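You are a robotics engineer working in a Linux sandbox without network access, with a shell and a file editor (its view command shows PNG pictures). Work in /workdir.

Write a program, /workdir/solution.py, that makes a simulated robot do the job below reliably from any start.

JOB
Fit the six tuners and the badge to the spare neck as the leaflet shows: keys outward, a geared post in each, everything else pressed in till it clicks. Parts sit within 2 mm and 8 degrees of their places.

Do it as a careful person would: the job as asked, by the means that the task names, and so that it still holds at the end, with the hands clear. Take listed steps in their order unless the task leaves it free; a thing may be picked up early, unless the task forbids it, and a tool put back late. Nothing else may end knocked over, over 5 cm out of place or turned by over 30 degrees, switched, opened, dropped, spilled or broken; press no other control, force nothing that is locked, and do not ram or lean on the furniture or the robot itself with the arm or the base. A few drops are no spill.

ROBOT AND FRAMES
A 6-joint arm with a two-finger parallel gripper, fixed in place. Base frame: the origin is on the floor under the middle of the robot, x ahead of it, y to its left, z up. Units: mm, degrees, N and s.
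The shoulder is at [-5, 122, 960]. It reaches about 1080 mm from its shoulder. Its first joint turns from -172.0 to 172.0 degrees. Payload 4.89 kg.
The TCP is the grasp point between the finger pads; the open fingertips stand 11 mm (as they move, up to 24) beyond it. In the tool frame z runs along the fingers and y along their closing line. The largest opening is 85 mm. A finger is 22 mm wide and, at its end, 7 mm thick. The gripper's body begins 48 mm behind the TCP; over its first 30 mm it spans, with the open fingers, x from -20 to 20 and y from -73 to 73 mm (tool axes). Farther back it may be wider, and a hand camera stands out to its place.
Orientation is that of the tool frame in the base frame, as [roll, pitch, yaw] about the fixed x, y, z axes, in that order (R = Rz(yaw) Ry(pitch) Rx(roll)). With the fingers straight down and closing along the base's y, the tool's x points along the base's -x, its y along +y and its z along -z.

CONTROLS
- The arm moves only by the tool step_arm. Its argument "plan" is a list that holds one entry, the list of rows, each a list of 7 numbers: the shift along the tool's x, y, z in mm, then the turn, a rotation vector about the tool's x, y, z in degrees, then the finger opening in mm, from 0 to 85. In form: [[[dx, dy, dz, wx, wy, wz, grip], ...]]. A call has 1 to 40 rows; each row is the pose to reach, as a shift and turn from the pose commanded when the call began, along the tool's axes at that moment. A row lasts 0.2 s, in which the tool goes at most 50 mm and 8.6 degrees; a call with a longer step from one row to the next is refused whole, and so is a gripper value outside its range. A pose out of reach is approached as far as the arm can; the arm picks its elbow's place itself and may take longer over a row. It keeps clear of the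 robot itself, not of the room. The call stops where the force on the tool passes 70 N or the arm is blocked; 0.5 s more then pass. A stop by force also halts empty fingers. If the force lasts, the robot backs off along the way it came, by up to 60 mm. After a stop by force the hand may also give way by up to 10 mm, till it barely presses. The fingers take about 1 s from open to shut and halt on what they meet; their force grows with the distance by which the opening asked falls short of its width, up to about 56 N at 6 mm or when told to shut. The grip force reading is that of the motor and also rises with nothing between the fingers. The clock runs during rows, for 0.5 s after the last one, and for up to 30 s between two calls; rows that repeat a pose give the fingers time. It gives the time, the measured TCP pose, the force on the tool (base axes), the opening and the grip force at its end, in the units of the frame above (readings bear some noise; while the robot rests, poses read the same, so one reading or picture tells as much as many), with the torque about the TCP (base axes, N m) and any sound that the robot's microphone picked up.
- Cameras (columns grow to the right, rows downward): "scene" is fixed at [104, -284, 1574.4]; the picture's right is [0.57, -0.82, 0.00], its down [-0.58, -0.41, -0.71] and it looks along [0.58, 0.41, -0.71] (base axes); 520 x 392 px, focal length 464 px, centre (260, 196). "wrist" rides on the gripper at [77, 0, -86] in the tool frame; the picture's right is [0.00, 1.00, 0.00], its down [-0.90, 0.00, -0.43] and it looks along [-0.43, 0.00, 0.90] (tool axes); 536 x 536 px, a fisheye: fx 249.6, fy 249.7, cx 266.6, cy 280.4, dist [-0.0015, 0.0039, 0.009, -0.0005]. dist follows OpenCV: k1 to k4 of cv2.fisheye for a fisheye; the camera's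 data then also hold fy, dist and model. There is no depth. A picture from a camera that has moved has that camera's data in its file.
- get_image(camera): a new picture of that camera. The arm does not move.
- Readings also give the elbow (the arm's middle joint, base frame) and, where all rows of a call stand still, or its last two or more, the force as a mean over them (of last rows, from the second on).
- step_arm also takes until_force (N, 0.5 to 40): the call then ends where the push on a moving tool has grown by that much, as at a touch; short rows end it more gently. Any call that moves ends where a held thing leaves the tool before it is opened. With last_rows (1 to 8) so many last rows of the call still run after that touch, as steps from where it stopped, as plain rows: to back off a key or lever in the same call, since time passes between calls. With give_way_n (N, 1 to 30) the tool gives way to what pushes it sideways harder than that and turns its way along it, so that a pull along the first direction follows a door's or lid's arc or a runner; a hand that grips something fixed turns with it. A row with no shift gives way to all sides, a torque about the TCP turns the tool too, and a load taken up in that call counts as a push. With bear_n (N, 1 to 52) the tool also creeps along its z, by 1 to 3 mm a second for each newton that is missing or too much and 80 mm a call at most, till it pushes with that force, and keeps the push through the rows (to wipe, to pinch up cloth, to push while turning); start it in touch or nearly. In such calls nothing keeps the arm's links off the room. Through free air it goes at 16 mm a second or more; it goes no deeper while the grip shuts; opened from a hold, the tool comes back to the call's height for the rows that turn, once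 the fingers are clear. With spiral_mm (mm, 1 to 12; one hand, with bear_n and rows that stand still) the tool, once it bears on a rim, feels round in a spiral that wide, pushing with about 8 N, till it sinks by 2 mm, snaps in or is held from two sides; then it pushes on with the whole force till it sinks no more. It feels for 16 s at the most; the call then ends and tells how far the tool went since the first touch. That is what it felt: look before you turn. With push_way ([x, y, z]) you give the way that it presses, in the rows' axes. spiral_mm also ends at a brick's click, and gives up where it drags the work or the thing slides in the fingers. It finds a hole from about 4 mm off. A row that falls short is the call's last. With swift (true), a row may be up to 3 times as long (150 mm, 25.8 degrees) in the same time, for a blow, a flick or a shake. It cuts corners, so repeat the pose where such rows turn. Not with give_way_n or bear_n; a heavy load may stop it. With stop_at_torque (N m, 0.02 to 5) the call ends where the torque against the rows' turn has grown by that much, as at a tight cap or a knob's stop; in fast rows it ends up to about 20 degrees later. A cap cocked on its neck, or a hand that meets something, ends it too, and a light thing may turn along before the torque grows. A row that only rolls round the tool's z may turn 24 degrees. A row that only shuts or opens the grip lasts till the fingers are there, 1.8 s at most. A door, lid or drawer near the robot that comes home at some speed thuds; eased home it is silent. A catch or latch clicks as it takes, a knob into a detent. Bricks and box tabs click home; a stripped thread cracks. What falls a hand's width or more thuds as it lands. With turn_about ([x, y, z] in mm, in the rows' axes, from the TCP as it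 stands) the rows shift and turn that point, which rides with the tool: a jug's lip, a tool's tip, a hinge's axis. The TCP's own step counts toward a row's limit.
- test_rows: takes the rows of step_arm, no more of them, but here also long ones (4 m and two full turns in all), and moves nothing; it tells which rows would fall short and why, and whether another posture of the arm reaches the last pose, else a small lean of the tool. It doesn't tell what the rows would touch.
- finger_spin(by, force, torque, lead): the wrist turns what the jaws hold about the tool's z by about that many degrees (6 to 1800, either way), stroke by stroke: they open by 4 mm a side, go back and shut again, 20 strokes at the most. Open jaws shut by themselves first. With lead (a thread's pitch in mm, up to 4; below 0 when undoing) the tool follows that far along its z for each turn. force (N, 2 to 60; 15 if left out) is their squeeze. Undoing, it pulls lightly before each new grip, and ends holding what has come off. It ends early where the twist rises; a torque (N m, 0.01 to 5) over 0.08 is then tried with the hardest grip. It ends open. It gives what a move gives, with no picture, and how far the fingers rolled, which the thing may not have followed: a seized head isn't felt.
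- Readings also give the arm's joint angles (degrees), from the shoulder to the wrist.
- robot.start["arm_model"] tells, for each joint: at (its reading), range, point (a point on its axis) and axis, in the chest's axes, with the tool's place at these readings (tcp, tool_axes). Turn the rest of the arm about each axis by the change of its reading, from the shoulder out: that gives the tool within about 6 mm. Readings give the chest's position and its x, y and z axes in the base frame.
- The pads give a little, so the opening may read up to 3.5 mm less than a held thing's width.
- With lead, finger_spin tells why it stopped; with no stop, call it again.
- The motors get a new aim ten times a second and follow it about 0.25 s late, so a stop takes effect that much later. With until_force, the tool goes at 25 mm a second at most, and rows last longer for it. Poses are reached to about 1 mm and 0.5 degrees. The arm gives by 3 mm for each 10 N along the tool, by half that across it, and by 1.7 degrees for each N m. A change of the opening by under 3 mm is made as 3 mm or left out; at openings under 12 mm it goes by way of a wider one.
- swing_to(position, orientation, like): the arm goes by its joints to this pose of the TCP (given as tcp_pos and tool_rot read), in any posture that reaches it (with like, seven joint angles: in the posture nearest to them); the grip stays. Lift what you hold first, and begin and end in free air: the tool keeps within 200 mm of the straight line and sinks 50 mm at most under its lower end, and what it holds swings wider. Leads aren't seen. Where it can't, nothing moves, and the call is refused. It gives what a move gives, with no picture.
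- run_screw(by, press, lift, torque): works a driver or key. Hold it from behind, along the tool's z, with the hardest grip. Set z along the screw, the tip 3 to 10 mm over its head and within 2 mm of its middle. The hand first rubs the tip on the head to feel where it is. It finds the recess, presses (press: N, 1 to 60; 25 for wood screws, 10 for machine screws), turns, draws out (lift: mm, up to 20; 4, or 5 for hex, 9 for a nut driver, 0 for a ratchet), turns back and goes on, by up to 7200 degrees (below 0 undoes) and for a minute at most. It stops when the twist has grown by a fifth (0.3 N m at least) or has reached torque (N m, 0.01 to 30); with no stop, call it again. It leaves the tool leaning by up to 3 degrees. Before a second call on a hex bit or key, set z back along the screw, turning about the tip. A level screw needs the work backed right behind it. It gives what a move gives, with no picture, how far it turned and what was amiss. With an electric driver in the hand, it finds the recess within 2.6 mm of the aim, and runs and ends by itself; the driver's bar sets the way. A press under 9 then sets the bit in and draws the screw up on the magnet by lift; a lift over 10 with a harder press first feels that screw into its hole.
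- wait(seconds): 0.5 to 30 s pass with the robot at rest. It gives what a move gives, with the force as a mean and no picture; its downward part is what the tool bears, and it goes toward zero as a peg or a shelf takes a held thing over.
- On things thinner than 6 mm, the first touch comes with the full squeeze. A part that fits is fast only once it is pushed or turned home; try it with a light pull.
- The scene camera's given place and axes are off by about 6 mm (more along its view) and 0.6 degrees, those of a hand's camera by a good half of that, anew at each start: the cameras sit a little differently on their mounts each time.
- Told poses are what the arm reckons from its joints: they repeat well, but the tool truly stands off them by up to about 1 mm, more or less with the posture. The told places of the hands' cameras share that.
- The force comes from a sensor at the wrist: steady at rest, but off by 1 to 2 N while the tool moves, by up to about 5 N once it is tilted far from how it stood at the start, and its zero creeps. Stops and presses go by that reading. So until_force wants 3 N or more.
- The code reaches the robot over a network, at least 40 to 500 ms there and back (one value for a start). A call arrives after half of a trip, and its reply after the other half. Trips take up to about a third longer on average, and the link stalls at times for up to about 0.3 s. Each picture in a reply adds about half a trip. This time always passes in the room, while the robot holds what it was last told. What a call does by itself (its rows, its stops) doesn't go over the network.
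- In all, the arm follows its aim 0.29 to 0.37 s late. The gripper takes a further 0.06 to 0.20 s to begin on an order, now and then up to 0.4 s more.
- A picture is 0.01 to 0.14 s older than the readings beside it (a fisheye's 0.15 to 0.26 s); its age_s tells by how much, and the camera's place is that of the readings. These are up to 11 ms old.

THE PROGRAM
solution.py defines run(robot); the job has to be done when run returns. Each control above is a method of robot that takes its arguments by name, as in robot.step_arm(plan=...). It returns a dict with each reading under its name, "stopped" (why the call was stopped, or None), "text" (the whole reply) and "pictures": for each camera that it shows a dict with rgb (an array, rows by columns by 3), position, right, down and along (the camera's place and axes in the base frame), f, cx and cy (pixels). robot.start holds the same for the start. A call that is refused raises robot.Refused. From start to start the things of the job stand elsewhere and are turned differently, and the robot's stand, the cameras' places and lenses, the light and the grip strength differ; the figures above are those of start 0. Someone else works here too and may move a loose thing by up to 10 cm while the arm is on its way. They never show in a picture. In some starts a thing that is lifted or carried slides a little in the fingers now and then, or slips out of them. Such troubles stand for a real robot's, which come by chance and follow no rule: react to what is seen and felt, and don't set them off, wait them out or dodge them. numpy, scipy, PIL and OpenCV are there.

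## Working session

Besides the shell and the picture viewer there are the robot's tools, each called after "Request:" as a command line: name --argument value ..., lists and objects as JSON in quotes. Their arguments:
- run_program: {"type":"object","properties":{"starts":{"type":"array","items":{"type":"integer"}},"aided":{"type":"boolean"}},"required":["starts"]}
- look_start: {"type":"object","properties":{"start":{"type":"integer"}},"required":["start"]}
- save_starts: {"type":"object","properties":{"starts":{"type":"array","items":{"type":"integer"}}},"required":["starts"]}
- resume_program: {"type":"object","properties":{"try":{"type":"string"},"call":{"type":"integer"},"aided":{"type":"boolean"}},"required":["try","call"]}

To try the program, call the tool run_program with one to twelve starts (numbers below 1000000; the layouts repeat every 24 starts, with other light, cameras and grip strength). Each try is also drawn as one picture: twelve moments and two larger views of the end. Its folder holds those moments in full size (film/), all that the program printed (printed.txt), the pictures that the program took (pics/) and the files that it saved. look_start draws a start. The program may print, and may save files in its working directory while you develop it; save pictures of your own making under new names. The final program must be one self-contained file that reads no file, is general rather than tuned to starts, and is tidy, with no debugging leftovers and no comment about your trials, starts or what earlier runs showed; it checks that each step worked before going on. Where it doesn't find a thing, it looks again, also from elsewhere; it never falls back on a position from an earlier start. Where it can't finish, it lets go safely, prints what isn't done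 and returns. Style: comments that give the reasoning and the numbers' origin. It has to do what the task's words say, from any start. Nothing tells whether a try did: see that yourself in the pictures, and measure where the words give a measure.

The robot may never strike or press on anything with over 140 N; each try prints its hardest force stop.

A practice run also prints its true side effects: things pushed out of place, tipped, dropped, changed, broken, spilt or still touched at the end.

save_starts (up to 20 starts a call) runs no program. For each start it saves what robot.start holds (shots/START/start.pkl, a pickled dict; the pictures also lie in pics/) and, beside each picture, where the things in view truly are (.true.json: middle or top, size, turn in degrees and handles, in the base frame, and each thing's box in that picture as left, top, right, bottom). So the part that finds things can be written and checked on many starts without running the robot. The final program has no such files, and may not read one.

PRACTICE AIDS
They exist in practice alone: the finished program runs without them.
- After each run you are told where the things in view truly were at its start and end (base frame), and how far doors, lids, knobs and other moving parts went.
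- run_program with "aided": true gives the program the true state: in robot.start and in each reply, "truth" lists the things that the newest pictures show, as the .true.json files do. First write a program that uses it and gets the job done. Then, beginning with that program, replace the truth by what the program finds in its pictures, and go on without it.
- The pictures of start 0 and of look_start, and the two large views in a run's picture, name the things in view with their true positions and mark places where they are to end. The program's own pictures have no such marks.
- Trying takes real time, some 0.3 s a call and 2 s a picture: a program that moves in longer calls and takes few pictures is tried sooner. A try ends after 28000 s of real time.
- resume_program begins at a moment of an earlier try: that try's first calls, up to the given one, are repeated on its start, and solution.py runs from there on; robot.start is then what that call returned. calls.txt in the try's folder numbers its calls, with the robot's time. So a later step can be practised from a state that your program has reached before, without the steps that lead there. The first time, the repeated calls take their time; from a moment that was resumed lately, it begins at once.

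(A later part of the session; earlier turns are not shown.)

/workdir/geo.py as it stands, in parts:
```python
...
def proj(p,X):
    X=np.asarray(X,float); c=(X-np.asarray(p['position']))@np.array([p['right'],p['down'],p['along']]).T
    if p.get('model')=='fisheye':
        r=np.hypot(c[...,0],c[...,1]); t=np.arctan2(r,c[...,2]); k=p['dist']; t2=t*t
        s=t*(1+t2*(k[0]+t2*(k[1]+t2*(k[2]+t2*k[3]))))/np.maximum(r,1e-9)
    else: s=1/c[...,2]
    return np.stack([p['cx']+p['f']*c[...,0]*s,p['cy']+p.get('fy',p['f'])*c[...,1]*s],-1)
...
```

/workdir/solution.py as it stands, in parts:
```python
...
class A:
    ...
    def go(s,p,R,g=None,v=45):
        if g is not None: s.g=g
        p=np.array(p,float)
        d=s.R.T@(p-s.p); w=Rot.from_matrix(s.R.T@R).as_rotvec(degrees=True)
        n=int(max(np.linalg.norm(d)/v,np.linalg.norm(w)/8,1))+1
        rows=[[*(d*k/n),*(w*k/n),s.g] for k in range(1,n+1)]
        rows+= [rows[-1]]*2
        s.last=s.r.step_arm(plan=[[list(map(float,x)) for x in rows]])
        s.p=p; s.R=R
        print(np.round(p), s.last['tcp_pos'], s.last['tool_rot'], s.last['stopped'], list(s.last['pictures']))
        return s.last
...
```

View /workdir/v/a.png

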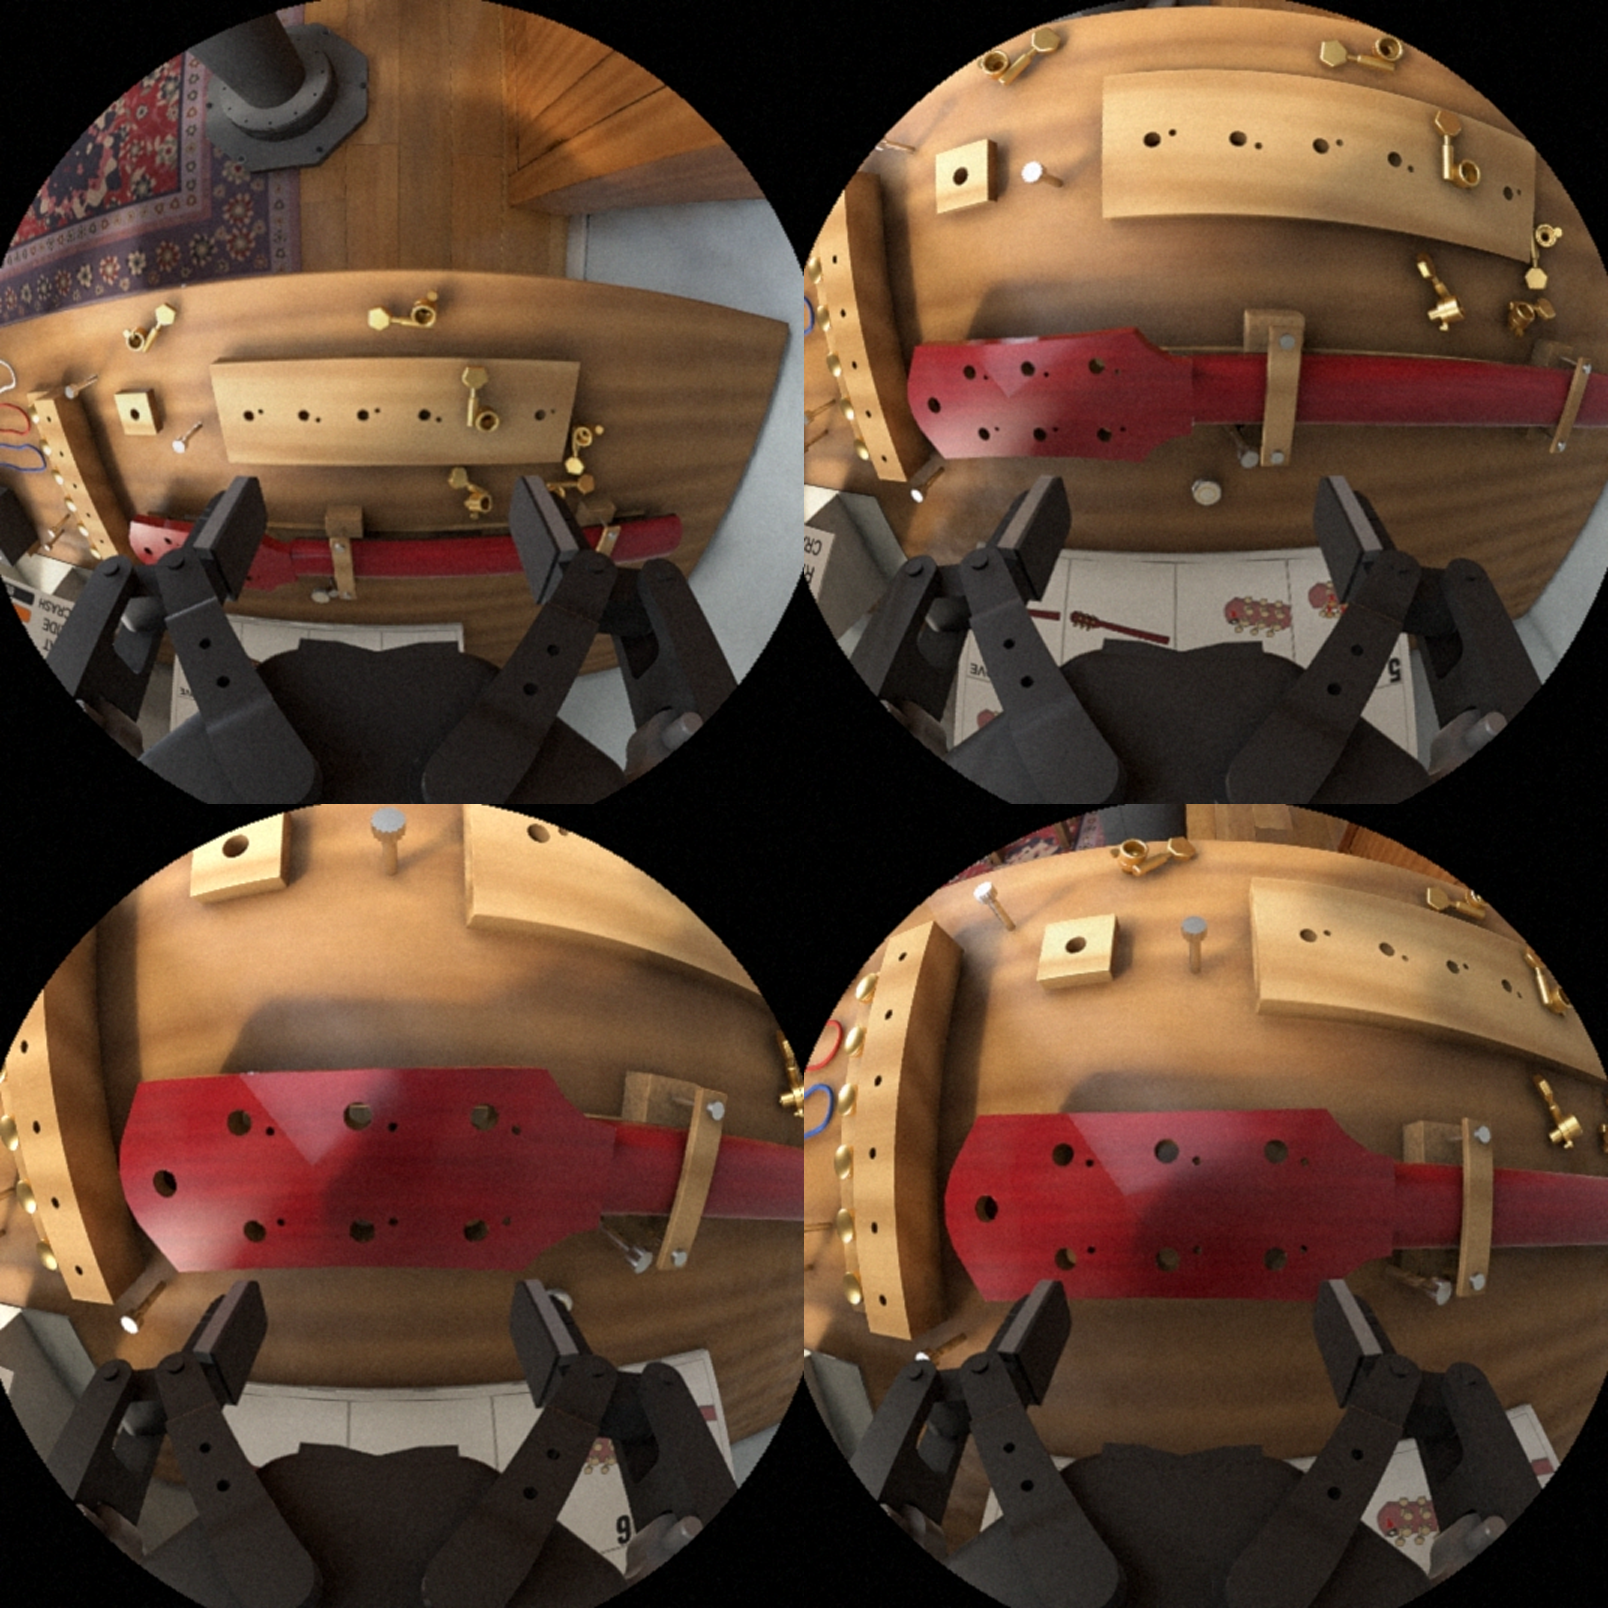

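View /workdir/v/b.png

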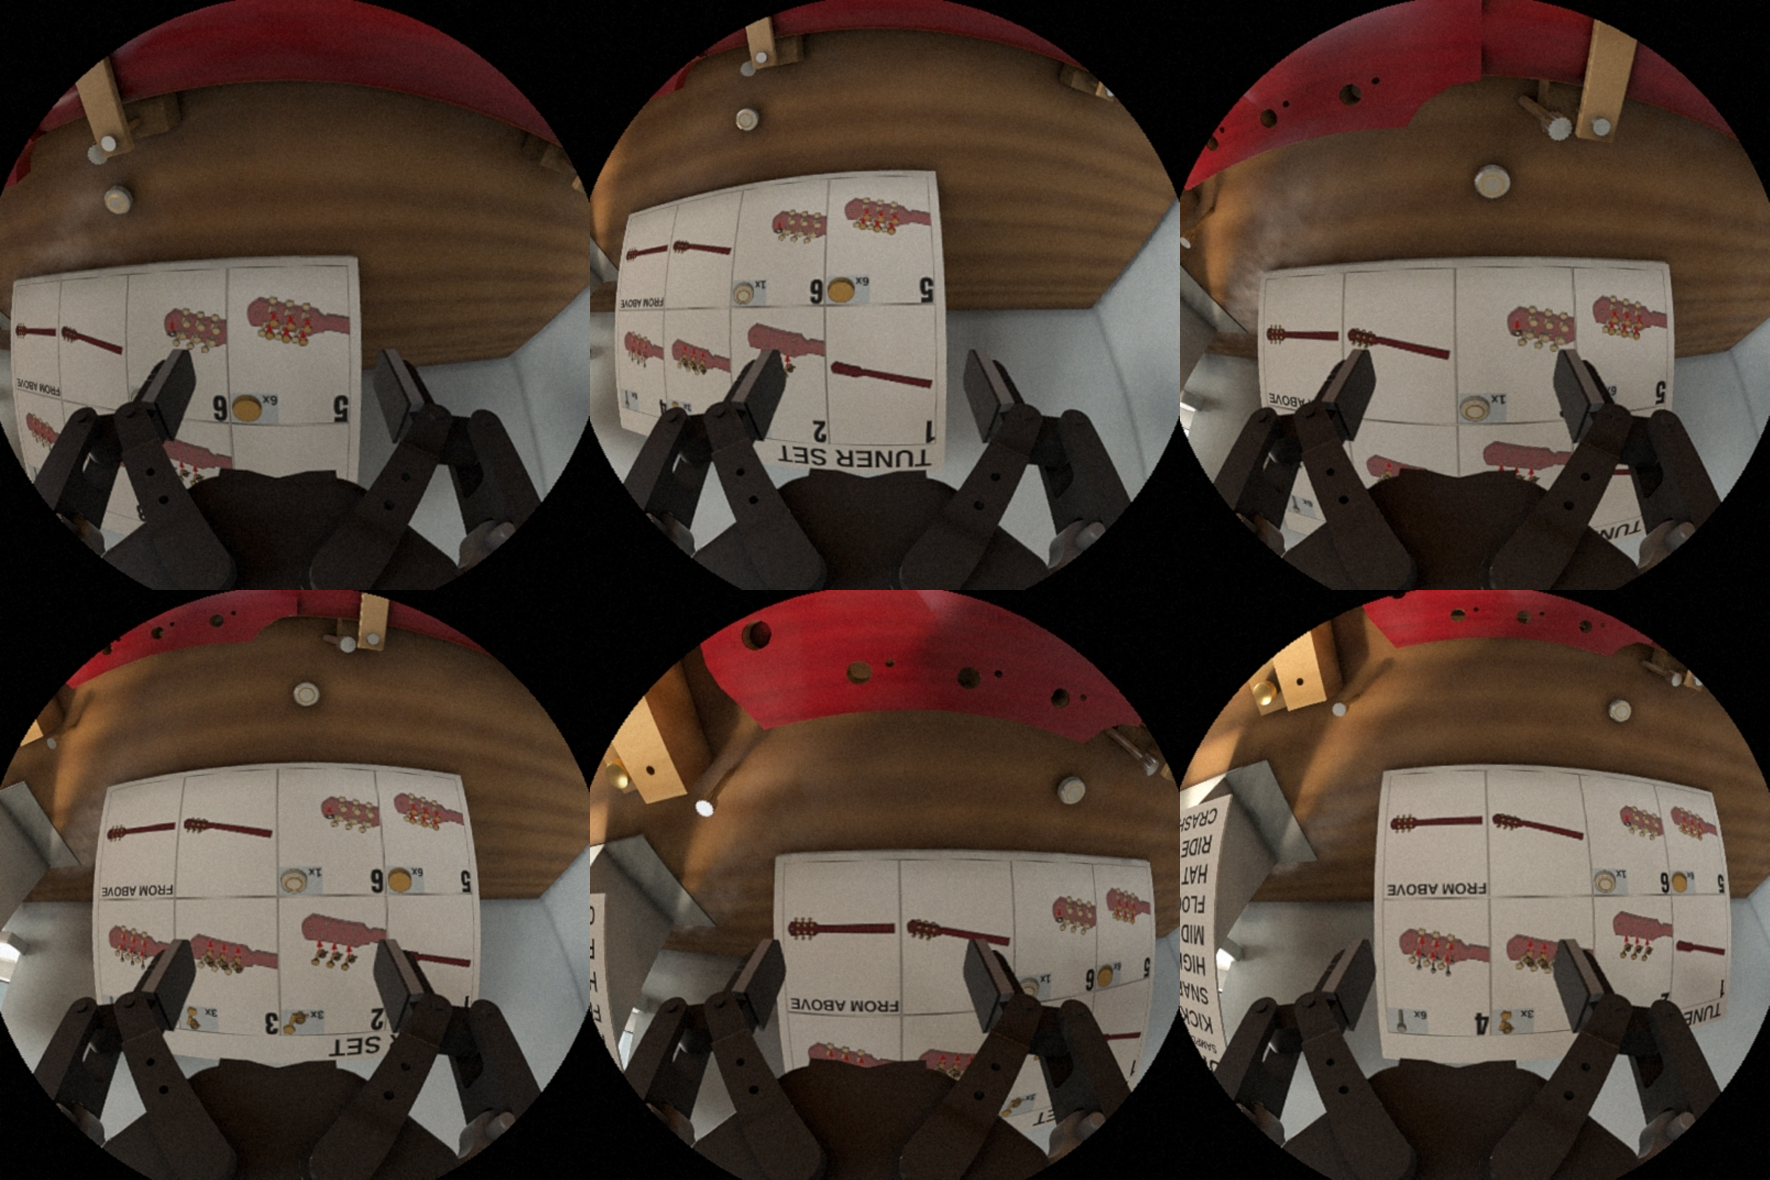

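```bash
cd /workdir; python3 - <<'E'
import pickle,cv2,numpy as np
from geo import *
L=pickle.load(open('runs/004_start0/log.pkl','rb'))
P={n:r['pictures']['wrist'] for n,r in L}
C=dict(tray=(593,372,762),b21=(526,308,750),t47=(695,368,752),b47=(700,478,752),t21=(523,82,750),post=(628,111,762))
ims=[]
for n,c in C.items():
  for sfx in ('','_90'):
    p=P[n+sfx]; u,v=proj(p,c).astype(int)
    im=cv2.resize(p['rgb'][v-65:v+65,u-65:u+65,::-1],None,fx=3.4,fy=3.4,interpolation=cv2.INTER_CUBIC); cv2.putText(im,n+sfx,(5,20),0,.7,(255,255,255),2); ims.append(im)
cv2.imwrite('v/a.png',np.vstack([np.hstack(ims[i:i+4]) for i in range(0,len(ims),4)]))
E
```

```text
(no output)
```

View /workdir/v/a.png

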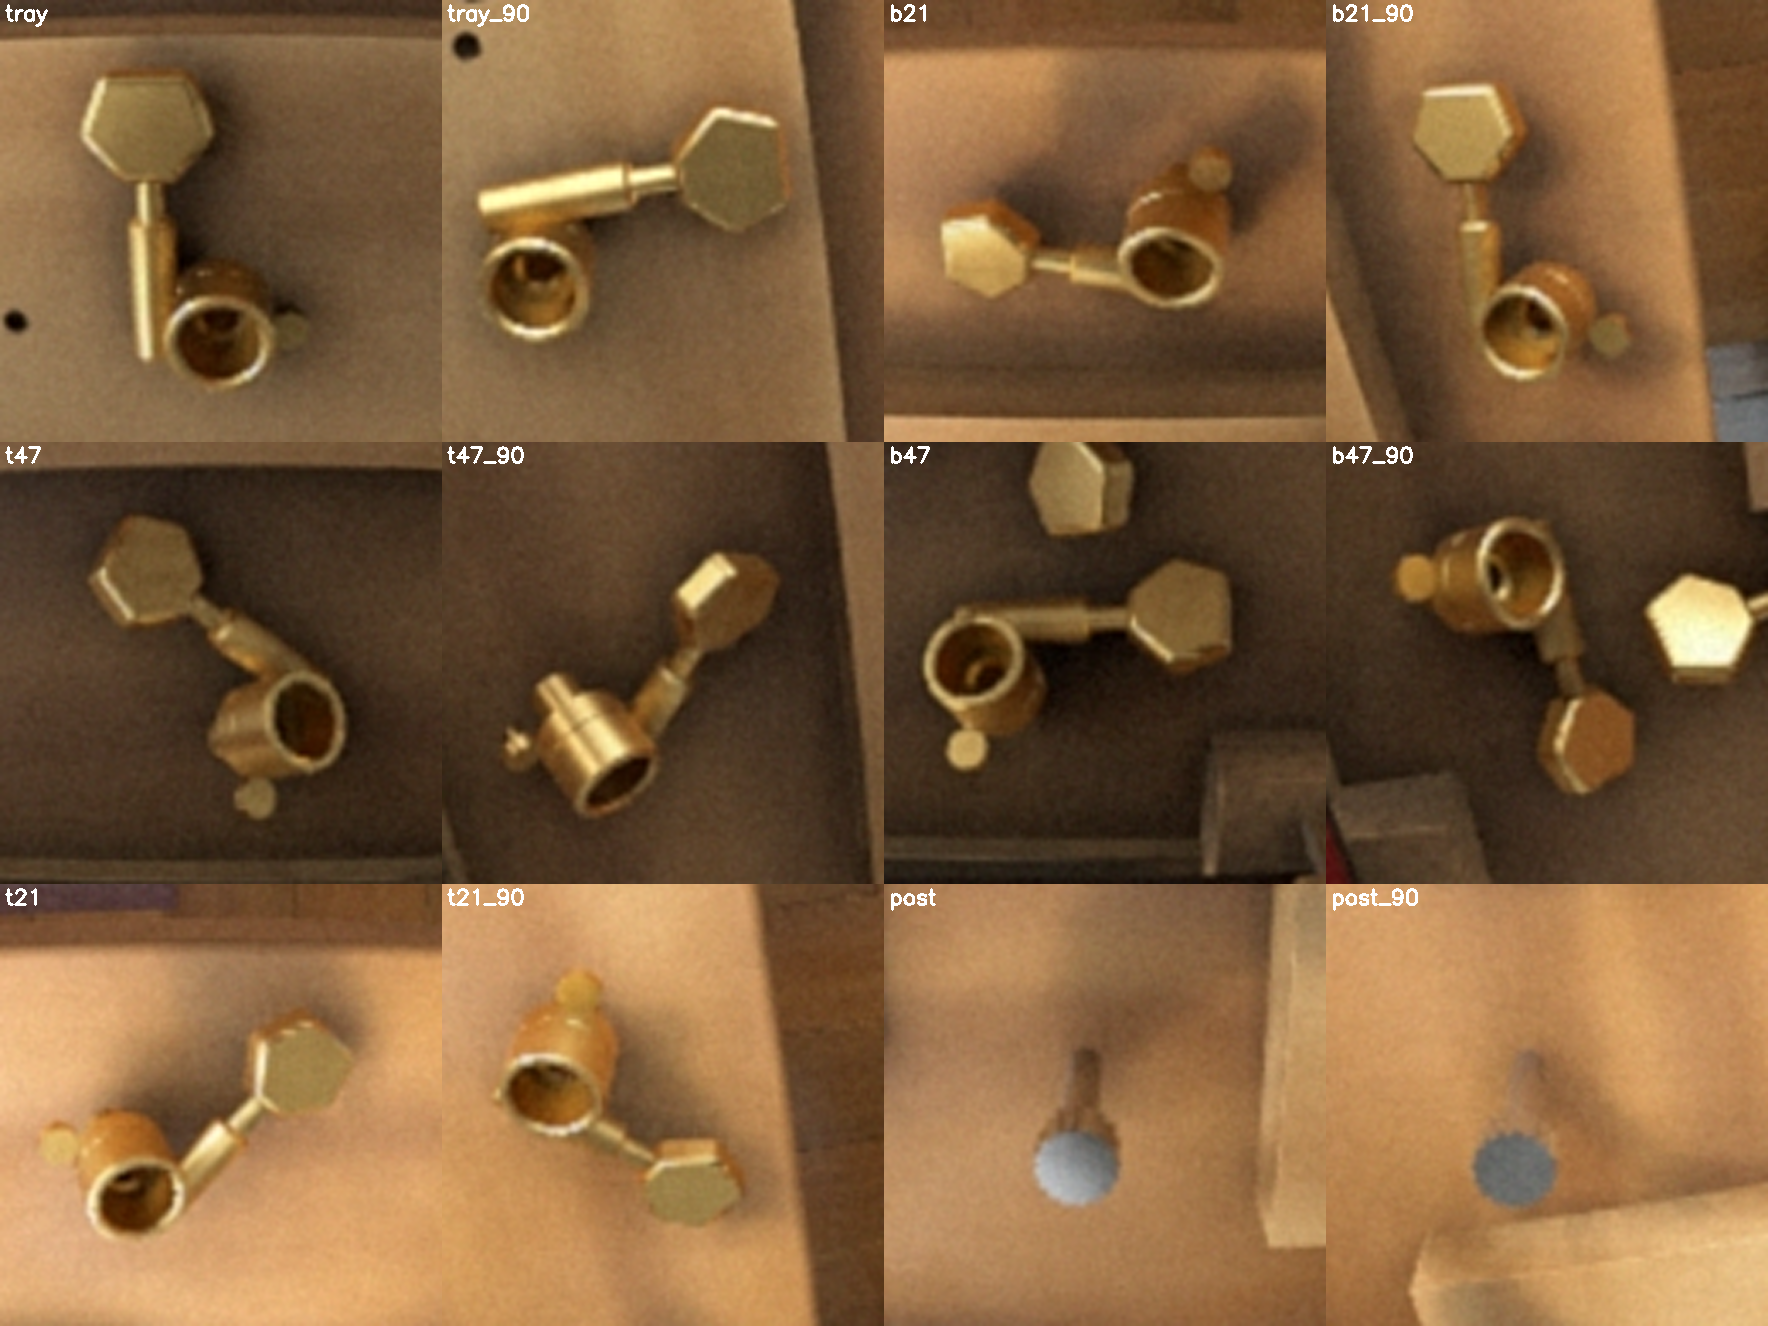

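```bash
cd /workdir; cat > exp0.py <<'E'
import numpy as np, pickle
from scipy.spatial.transform import Rotation as Rot
def RR(rpy): return Rot.from_euler('xyz',rpy,degrees=True).as_matrix()
class A:
    def __init__(s,r):
        s.r=r; s.last=r.start; s.p=np.array(r.start['tcp_pos']); s.R=RR(r.start['tool_rot']); s.g=85; s.log=[]
    def go(s,p,R=None,g=None,v=45,hold=2,**kw):
        if g is not None: s.g=g
        if R is None: R=s.R
        p=np.array(p,float)
        d=s.R.T@(p-s.p); w=Rot.from_matrix(s.R.T@R).as_rotvec(degrees=True)
        n=int(max(np.linalg.norm(d)/v,np.linalg.norm(w)/8,1))+1
        rows=[[*(d*k/n),*(w*k/n),s.g] for k in range(1,n+1)]
        rows+= [rows[-1]]*hold
        s.last=s.r.step_arm(plan=[[list(map(float,x)) for x in rows]],**kw)
        s.p=p; s.R=R
        if s.last['stopped'] or np.linalg.norm(p-s.last['tcp_pos'])>3: print('!!',np.round(p), s.last['tcp_pos'], s.last['tool_rot'], s.last['stopped'])
        return s.last
    def pic(s,name,cam='wrist'):
        r=s.r.get_image(camera=cam); s.log.append((name,r,s.last)); return r
    def save(s): pickle.dump(s.log,open('log.pkl','wb'))
def tool(yaw,tilt=0):
    return Rot.from_euler('z',yaw,degrees=True).as_matrix()@Rot.from_euler('y',-tilt,degrees=True).as_matrix()@np.diag([-1.,1,-1])
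CAM=np.array([77,0,-86.])
E
cat > solution.py <<'E'
import sys; sys.path.insert(0,'/workdir')
from exp0 import *
def run(robot):
    a=A(robot)
    a.go([560,300,950],tool(0))
    def view(name,c,yaw,tilt,back,camz):
        R=tool(yaw,tilt); h=np.array([np.cos(np.radians(yaw)),np.sin(np.radians(yaw)),0])
        cam=np.array([c[0],c[1],camz])-h*back
        p=cam-R@CAM
        a.go(p,R); a.pic(f'{name}_{yaw}_{tilt}')
    for name,c,yaws in (('b21',(526,308),(-85,-45,0,45,85)),('tray',(593,372),(-85,-45,0,45,85)),('t21',(523,82),(-60,0,60))):
        a.go([c[0],c[1],900],tool(0))
        for yaw in yaws:
            view(name,c,yaw,42,62,812 if name!='tray' else 822)
        a.go([c[0],c[1],900],tool(0))
        for yaw in (-120,-60,0,60,120):
            view(name,c,yaw,12,25,850 if name!='tray' else 862)
        a.go([c[0],c[1],900],tool(60)); a.go([c[0],c[1],900],tool(0))
    a.go([560,308,900],tool(0,30))
    view('b21low',(526,308),0,62,70,765); view('b21low2',(526,330),-15,62,70,765)
    a.go([560,308,900],tool(0,30)); a.go([560,82,900],tool(0,30))
    view('t21low',(523,82),0,62,70,765)
    a.go([560,82,900],tool(0,30)); a.go([600,-16,900],tool(0,30))
    view('postlow',(572,-16),0,62,95,780); view('postlow2',(572,-16),10,55,70,795)
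    a.go([600,-16,900],tool(0,30)); a.go([600,-127,900],tool(0,30))
    view('caplow',(603,-127),0,62,90,785); view('cap',(603,-127),0,40,60,815)
    a.go([600,-127,900],tool(0,0))
    a.go([840,207,900],tool(0,0))
    for yaw in (-70,0,70): view('badge',(857,207),yaw,10,50,875)
    a.go([800,207,900],tool(0,0))
    for yaw,tilt,z in ((0,0,900),(0,0,950),(90,0,920),(140,0,920),(60,20,900),(0,25,880),(-60,20,900),(-90,0,920),(-150,0,920)):
        view('head',(785,100),yaw,tilt,50,z+10)
    a.save()
E
```

```text
(no output)
```

Request:
run_program --starts '[0]' --aided true

```text
start 0: the program ran to its end; ended at 202 s after 117 calls; force stops 0; side effects: none; picture: runs/005_start0/film.png
truly, at the start (base frame, mm): geared post middle [572.0, -16.0, 762.0], turned -177.0 degrees; geared post middle [776.0, -184.0, 762.0], turned -78.0 degrees; geared post middle [628.0, 111.0, 762.0], turned -118.0 degrees; geared post middle [806.0, 229.0, 762.0], turned -117.0 degrees; geared post middle [812.0, -224.0, 762.0], turned 165.0 degrees; geared post middle [850.0, -43.0, 762.0], turned 156.0 degrees; treble tuner middle [649.0, 482.0, 752.0], turned -72.0 degrees; treble tuner middle [695.0, 368.0, 752.0], turned 150.0 degrees; treble tuner middle [523.0, 82.0, 750.0], turned 44.0 degrees; bass tuner middle [593.0, 372.0, 762.0], turned -90.0 degrees; bass tuner middle [700.0, 478.0, 752.0], turned 176.0 degrees; bass tuner middle [526.0, 308.0, 750.0], turned -4.0 degrees; tuner cap middle [603.0, -127.0, 763.0], turned -90.0 degrees; tuner cap middle [646.0, -127.0, 763.0], turned -90.0 degrees; tuner cap middle [689.0, -127.0, 763.0], turned -90.0 degrees; tuner cap middle [732.0, -127.0, 763.0], turned -90.0 degrees
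truly, at the end (base frame, mm): geared post middle [572.0, -16.0, 762.0], turned -177.0 degrees; geared post middle [776.0, -184.0, 762.0], turned -78.0 degrees; geared post middle [628.0, 111.0, 762.0], turned -118.0 degrees; geared post middle [806.0, 229.0, 762.0], turned -117.0 degrees; geared post middle [812.0, -224.0, 762.0], turned 165.0 degrees; geared post middle [850.0, -43.0, 762.0], turned 156.0 degrees; treble tuner middle [695.0, 368.0, 752.0], turned 150.0 degrees; treble tuner middle [523.0, 82.0, 750.0], turned 44.0 degrees; bass tuner middle [593.0, 372.0, 762.0], turned -90.0 degrees; bass tuner middle [526.0, 308.0, 750.0], turned -4.0 degrees; tuner cap middle [603.0, -127.0, 763.0], turned -90.0 degrees; tuner cap middle [646.0, -127.0, 763.0], turned -90.0 degrees; tuner cap middle [689.0, -127.0, 763.0], turned -90.0 degrees; tuner cap middle [732.0, -127.0, 763.0], turned -90.0 degrees; tuner cap middle [775.0, -127.0, 763.0], turned -90.0 degrees; tuner cap middle [818.0, -127.0, 763.0], turned -90.0 degrees
```

```bash
cd /workdir; cat runs/005_start0/printed.txt; python3 - <<'E'
import pickle,cv2,numpy as np
from geo import *
L=pickle.load(open('runs/005_start0/log.pkl','rb'))
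P={n:r['pictures']['wrist'] for n,r,_ in L}
C=dict(tray=(593,372,762),b21=(526,308,750),t21=(523,82,750),post=(572,-16,762),cap=(603,-127,763),badge=(857,207,747))
ims=[]
for n,p in P.items():
    c=[v for k,v in C.items() if n.startswith(k)]
    if not c or not ('_42' in n or 'low' in n or n[:3] in('cap','bad')): continue
    u,v=proj(p,c[0]).astype(int); h=95 if n[:3] not in('cap','bad') else 50
    im=cv2.getRectSubPix(p['rgb'][...,::-1].copy(),(2*h,2*h),(float(u),float(v)))
    im=cv2.resize(im,(350,350),interpolation=cv2.INTER_CUBIC); cv2.putText(im,n,(5,20),0,.6,(255,255,255),2); ims.append(im)
while len(ims)%5: ims.append(ims[0]*0)
cv2.imwrite('v/a.png',np.vstack([np.hstack(ims[i:i+5]) for i in range(0,len(ims),5)]))
E
```

```text
(no output)
```

View /workdir/v/a.png

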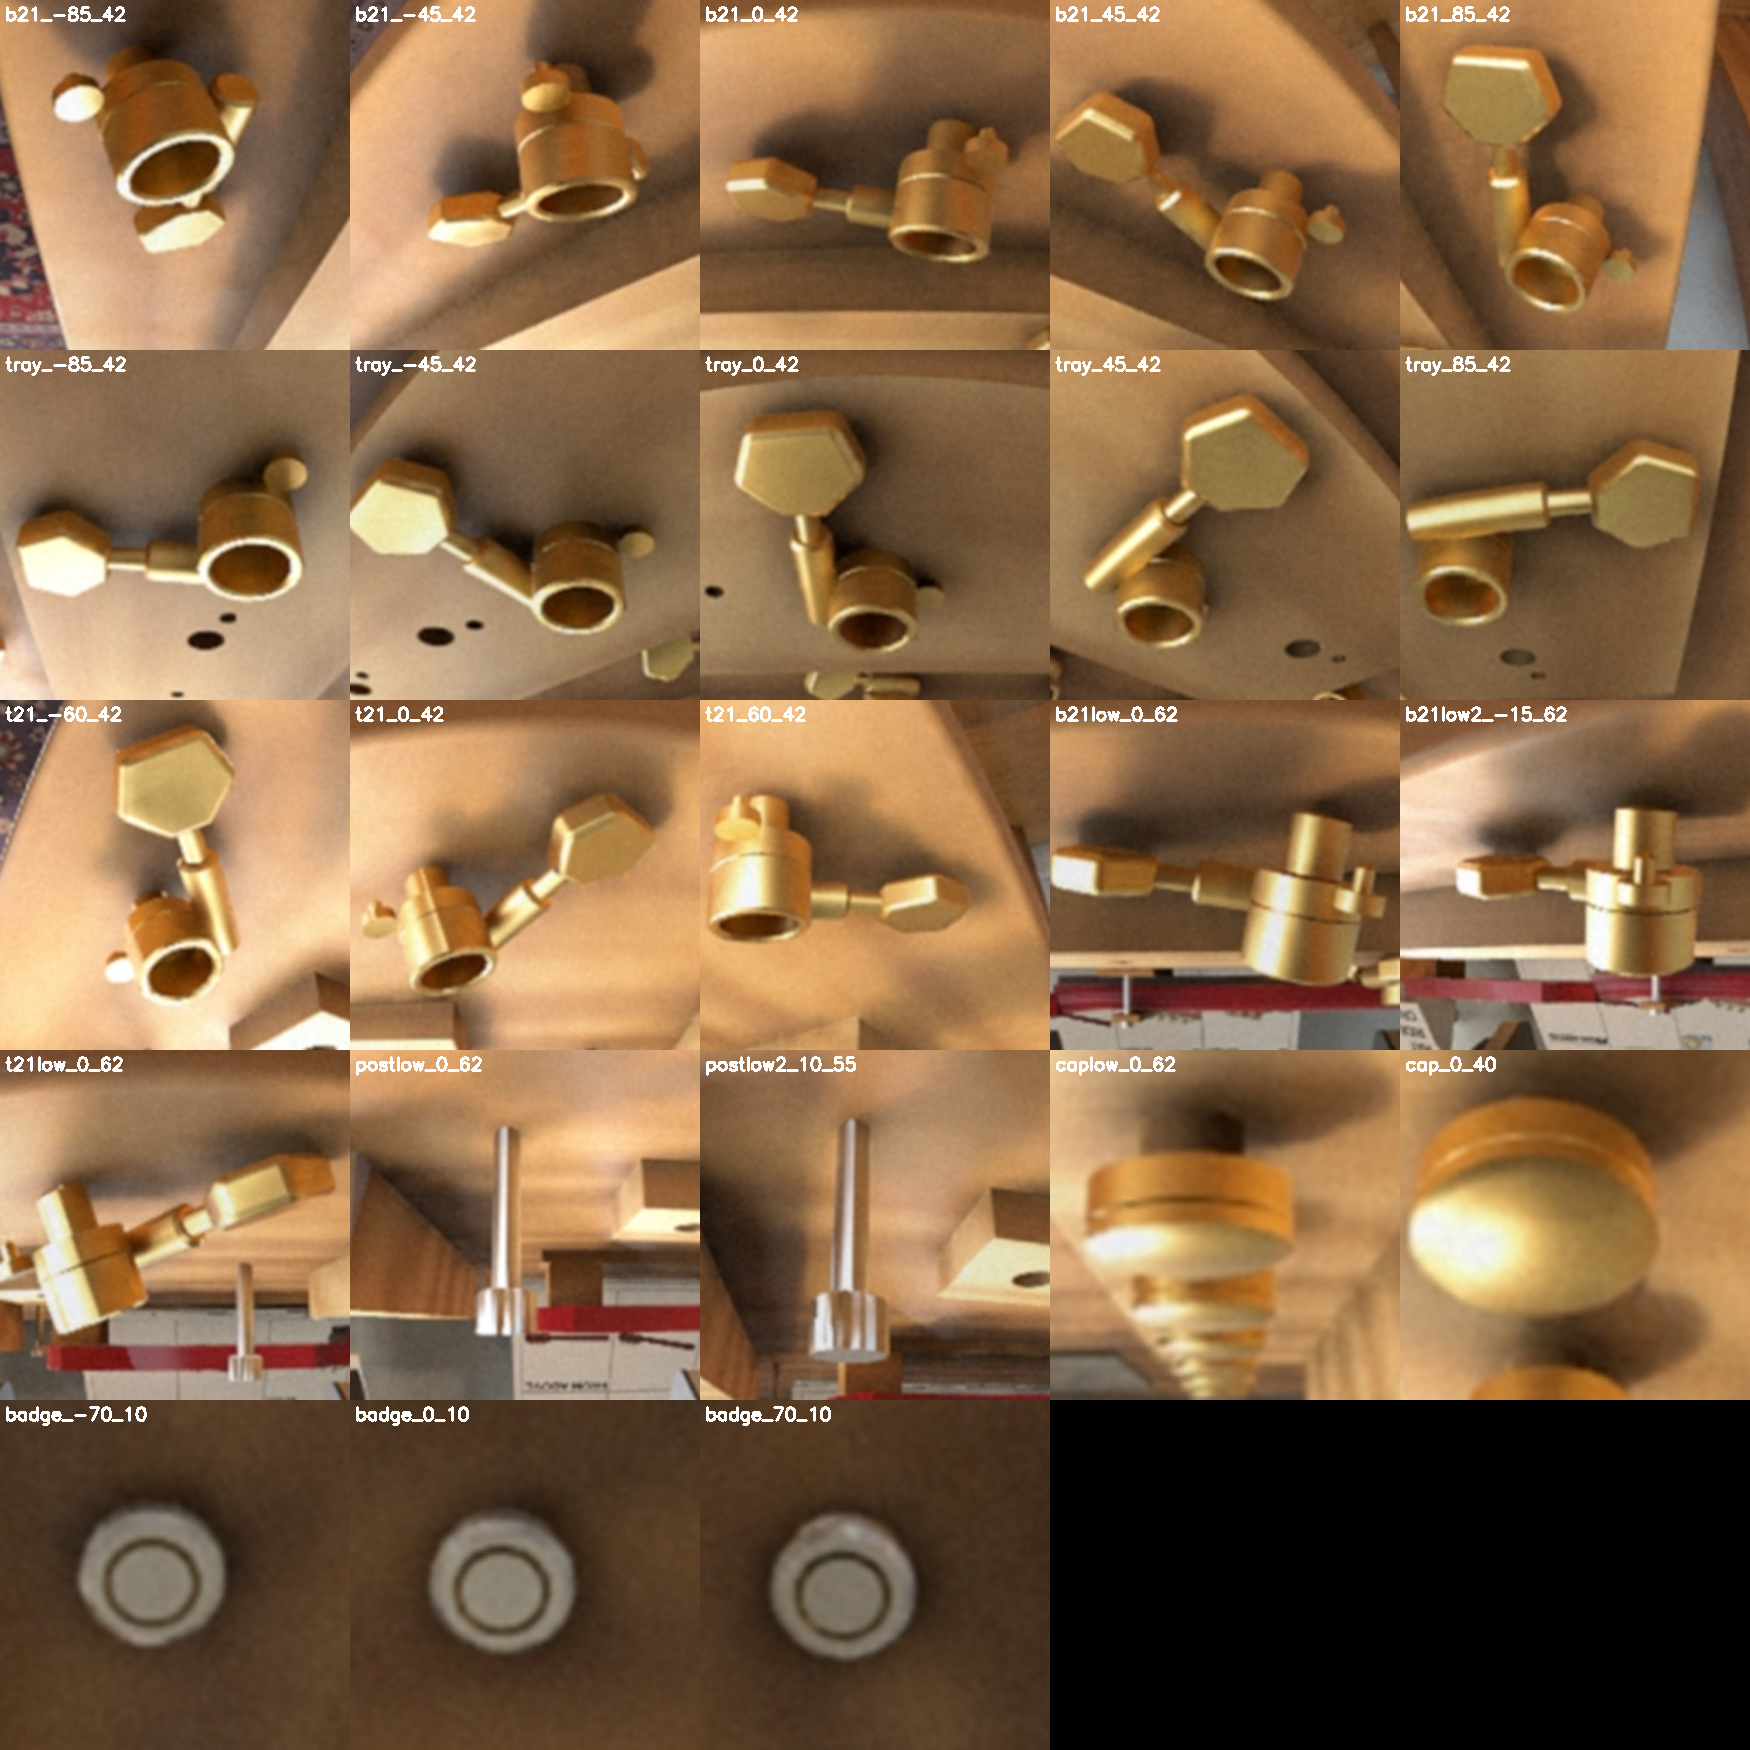

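```bash
cd /workdir; cat >> geo.py <<'E'
def rectify(p,x0,x1,y0,y1,z,res):
    """top view: rows run along -x, columns along -y"""
    xs=np.arange(x1,x0,-res); ys=np.arange(y1,y0,-res)
    G=np.stack([*np.meshgrid(xs,ys,indexing='ij'),np.full((len(xs),len(ys)),z)],-1)
    uv=proj(p,G).astype(np.float32)
    return cv2.remap(p['rgb'],uv[...,0],uv[...,1],cv2.INTER_CUBIC)
def mont(ims,fn,nc):
    ims=list(ims)
    while len(ims)%nc: ims.append(ims[0]*0)
    cv2.imwrite(fn,np.vstack([np.hstack(ims[i:i+nc]) for i in range(0,len(ims),nc)])[...,::-1])
E
python3 - <<'E'
from geo import *
L=pickle.load(open('runs/005_start0/log.pkl','rb'))
ims=[]
for n,r,l in L:
    if n.startswith('head'):
        p=r['pictures']['wrist']; im=rectify(p,725,845,-10,230,778,0.42); cv2.putText(im,n,(5,20),0,.6,(255,255,255),2); ims.append(im)
        R=Rot.from_euler('xyz',l['tool_rot'],degrees=True).as_matrix()
        print(n,l['tcp_pos'],l['tool_rot'],(R.T@(p['position']-l['tcp_pos'])).round(2),(np.array([p['right'],p['down'],p['along']])@R).round(4).tolist(),p['age_s'])
print(L[-1][1]['text'],L[-1][1]['taken'])
mont(ims,'v/a.png',3)
E
```

```text
head_0_0 [811.4, 99.0, 824.8] [-180.0, -0.1, 180.0] [ 77.05   1.5  -87.27] [[0.0002, 1.0, 0.0006], [-0.9023, 0.0004, -0.4311], [-0.4311, -0.0005, 0.9023]] 0.205
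head_0_0 [811.6, 99.1, 874.3] [-180.0, -0.1, 180.0] [ 77.05   1.6  -87.17] [[-0.0, 1.0, 0.0007], [-0.9022, 0.0002, -0.4313], [-0.4313, -0.0007, 0.9022]] 0.19
head_90_0 [784.7, 126.5, 844.6] [179.9, -0.2, -90.2] [ 75.41   0.29 -87.34] [[0.0006, 1.0, 0.0014], [-0.9025, 0.0012, -0.4308], [-0.4308, -0.0011, 0.9025]] 0.199
head_140_0 [764.3, 116.6, 844.7] [180.0, -0.1, -40.1] [ 75.42  -1.28 -87.07] [[0.0006, 1.0, 0.0002], [-0.9034, 0.0005, -0.4289], [-0.4288, -0.0, 0.9034]] 0.208
head_60_20 [810.5, 144.9, 856.3] [-179.9, 20.0, -119.9] [ 75.72   1.33 -86.52] [[0.0001, 1.0, 0.0002], [-0.9027, 0.0002, -0.4302], [-0.4301, -0.0002, 0.9028]] 0.187
head_0_25 [840.9, 99.9, 845.4] [179.9, 24.9, 179.8] [ 76.9    1.38 -87.29] [[0.0005, 1.0, -0.0008], [-0.9017, 0.0001, -0.4322], [-0.4322, 0.0009, 0.9017]] 0.2
head_-60_20 [810.3, 55.4, 855.6] [180.0, 20.1, 120.2] [ 77.96   0.34 -87.73] [[0.0007, 1.0, -0.0014], [-0.9022, -0.0, -0.4313], [-0.4313, 0.0016, 0.9022]] 0.203
head_-90_0 [785.2, 72.7, 844.7] [-179.9, -0.1, 89.8] [ 78.25  -0.62 -86.96] [[0.0009, 1.0, -0.0015], [-0.9028, 0.0002, -0.4302], [-0.4302, 0.0018, 0.9027]] 0.191
head_-150_0 [761.5, 86.0, 844.7] [180.0, -0.1, 30.2] [ 77.19  -1.56 -87.37] [[0.0014, 0.9999, 0.0005], [-0.9035, 0.0014, -0.4286], [-0.4286, 0.0002, 0.9035]] 0.207
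taken 
```

View /workdir/v/a.png

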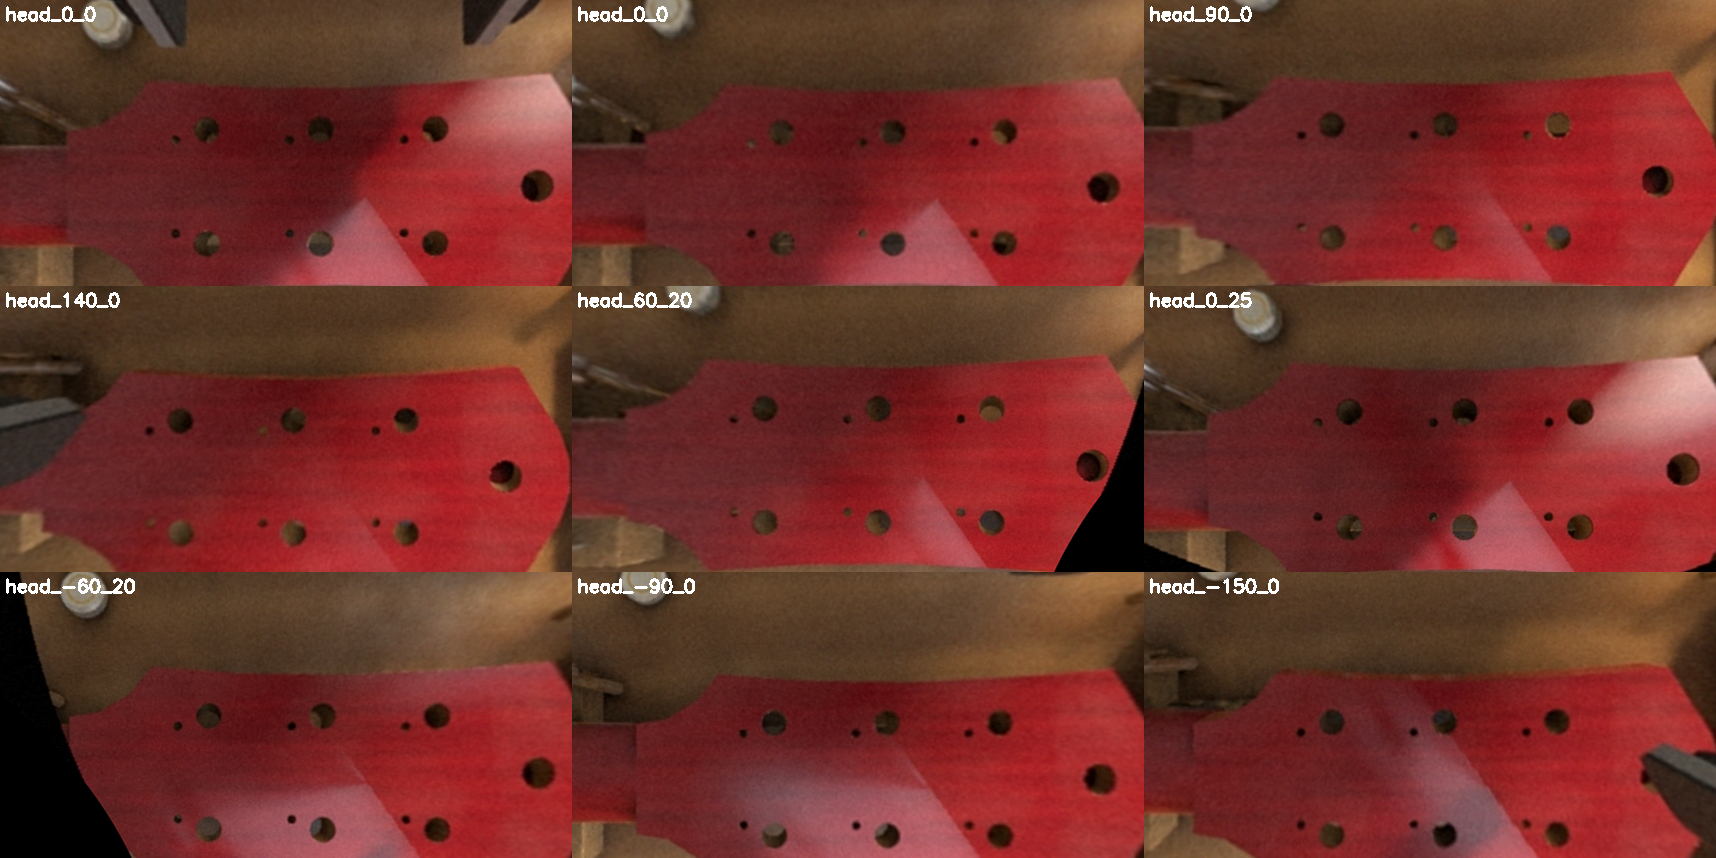

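```bash
cd /workdir; cat > cal0.py <<'E'
from geo import *
from scipy.optimize import least_squares
from scipy.ndimage import map_coordinates, gaussian_filter
np.set_printoptions(precision=2,suppress=True,linewidth=150)
L=pickle.load(open('runs/005_start0/log.pkl','rb'))
V=[(r['pictures']['wrist'],l) for n,r,l in L if n.startswith('head')]
M0=np.array([[0,1,0],[-.9026,0,-.4305],[-.4305,0,.9026]]); M0=Rot.from_matrix(M0).as_matrix()
def cam(p,l,x,mode='a'):
    q=dict(p)
    if mode=='a':
        R=Rot.from_euler('xyz',l['tool_rot'],degrees=True).as_matrix()
        A=Rot.from_rotvec(x[3:6],degrees=True).as_matrix()@M0@R.T
        q['position']=np.array(l['tcp_pos'])+R@(np.array([77,0,-86])+x[:3])
    else:
        A0=Rot.from_matrix(np.array([p['right'],p['down'],p['along']])).as_matrix(); R=A0.T@M0
        A=Rot.from_rotvec(x[3:6],degrees=True).as_matrix()@A0
        q['position']=p['position']+R@x[:3]
    q['right'],q['down'],q['along']=A
    return q
if __name__=='__main__':
  H=np.array([[789,143],[789,96],[789,47.5],[742,143],[742,96],[742,47.5],[765.5,5]],float)
  obs=[]
  for vi,(p,l) in enumerate(V):
    res=.25; im=rectify(p,715,845,-30,230,778,res).astype(np.float32)
    red=(im[...,0]-im[...,1])/(im.sum(2)+20)*2+np.log(im[...,0]+5)*.5
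    yy,xx=np.mgrid[-30:31,-30:31]*res; rr=np.hypot(xx,yy)
    def K(r): 
        a=((rr<r)&(rr>r-1.5)).astype(np.float32); b=((rr>r)&(rr<r+1.5)).astype(np.float32); return b/b.sum()-a/a.sum()
    S=cv2.filter2D(red,-1,K(5.3)); S7=cv2.filter2D(red,-1,K(6.5))
    best=max(((sum(S[int((845-h[0]-dx)/res),int((230-h[1]-dy)/res)] for h in H[:6]),dx,dy) for dx in np.arange(-12,12,.5) for dy in np.arange(-12,16,.5)))
    for hi,h in enumerate(H):
        s=S if hi<6 else S7
        i,j=int((845-h[0]-best[1])/res),int((230-h[1]-best[2])/res); w=s[i-10:i+11,j-10:j+11]; a,b=np.unravel_index(w.argmax(),w.shape); i+=a-10;j+=b-10
        di=.5*(s[i-1,j]-s[i+1,j])/(s[i-1,j]-2*s[i,j]+s[i+1,j]); dj=.5*(s[i,j-1]-s[i,j+1])/(s[i,j-1]-2*s[i,j]+s[i,j+1])
        if s[i,j]>.15: obs.append((vi,hi,proj(p,[845-(i+di)*res,230-(j+dj)*res,778])))
  for mode in 'ab':
    def f(x):
        C=[cam(p,l,x,mode) for p,l in V]; P=x[6:].reshape(-1,3)
        return np.concatenate([proj(C[v],P[h])-uv for v,h,uv in obs])
    r=least_squares(f,np.r_[np.zeros(6),np.c_[H,np.full(7,778)].ravel()],loss='soft_l1',f_scale=.3)
    print(mode,len(obs),r.x[:6],np.median(abs(r.fun)),r.fun.std()); print(r.x[6:].reshape(-1,3))
    print([np.round(np.mean([e for (v,h,_),e in zip(obs,r.fun.reshape(-1,2)) if v==k],0),2).tolist() for k in range(len(V))])
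    np.save(f'mount0{mode}.npy',r.x[:6])
  for s in range(24):
    st=pickle.load(open(f'shots/{s}/start.pkl','rb')); p=st['pictures']['wrist']; R=Rot.from_euler('xyz',st['tool_rot'],degrees=True).as_matrix()
    print((R.T@(p['position']-st['tcp_pos'])).round(1),p['cx'],p['cy'],p['dist'][0],end='; ')
E
python3 cal0.py
```

```text
a 63 [-1.    4.25 -2.06 -0.09 -0.23 -0.16] 0.1901463679715505 0.4931933253347854
[[787.36 143.65 788.68]
 [787.32  99.47 788.53]
 [787.08  55.29 789.51]
 [743.16 143.75 788.63]
 [743.14  99.58 789.07]
 [743.15  55.31 788.94]
 [765.04  16.46 790.63]]
[[0.25, 0.06], [0.3, 0.07], [-0.22, -0.06], [0.24, -0.1], [0.14, -0.15], [-0.04, 0.08], [-0.01, 0.05], [-0.33, 0.01], [-0.4, 0.12]]
b 63 [-1.22  4.02 -1.29 -0.07 -0.37  0.05] 0.16629985114332158 0.5330065408459006
[[786.9  144.73 790.43]
 [787.07 100.95 790.29]
 [786.98  57.22 791.25]
 [743.12 144.54 790.33]
 [743.33 100.83 790.96]
 [743.53  57.   790.81]
 [765.3   18.67 792.51]]
[[0.09, -0.05], [0.12, -0.22], [-0.15, -0.1], [0.61, 0.04], [-0.37, 0.16], [0.13, -0.08], [0.14, -0.1], [-0.39, 0.19], [-0.33, 0.31]]
[ 77.4   1.5 -87.2] 266.6 280.4 -0.0015; [ 75.7   0.8 -87. ] 266.6 280.4 -0.0015; [ 76.4   1.  -86.8] 266.6 280.4 -0.0015; [ 77.7  -0.8 -87.1] 266.6 280.4 -0.0015; [ 75.7  -0.2 -86.8] 266.6 280.4 -0.0015; [ 76.5   1.6 -87.2] 266.6 280.4 -0.0015; [ 77.1  -0.9 -87.2] 266.6 280.4 -0.0015; [ 77.3  -0.6 -86.7] 266.6 280.4 -0.0015; [ 77.3   0.7 -86.6] 266.6 280.4 -0.0015; [ 76.3  -1.4 -87.1] 266.6 280.4 -0.0015; [ 76.6   1.  -87.1] 266.6 280.4 -0.0015; [ 77.9  -0.8 -87. ] 266.6 280.4 -0.0015; [ 75.6   0.5 -86.9] 266.6 280.4 -0.0015; [ 78.2  -0.2 -87.1] 266.6 280.4 -0.0015; [ 75.8  -0.3 -86.9] 266.6 280.4 -0.0015; [ 77.8   0.3 -86.9] 266.6 280.4 -0.0015; [ 76.6   1.5 -87.2] 266.6 280.4 -0.0015; [ 75.7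   0.5 -87.2] 266.6 280.4 -0.0015; [ 75.7  -0.7 -87. ] 266.6 280.4 -0.0015; [ 76.5   1.4 -87.4] 266.6 280.4 -0.0015; [ 76.4   1.  -86.8] 266.6 280.4 -0.0015; [ 76.5   1.6 -87.2] 266.6 280.4 -0.0015; [ 76.2  -0.7 -87. ] 266.6 280.4 -0.0015; [ 77.4   1.2 -87.1] 266.6 280.4 -0.0015; 
```

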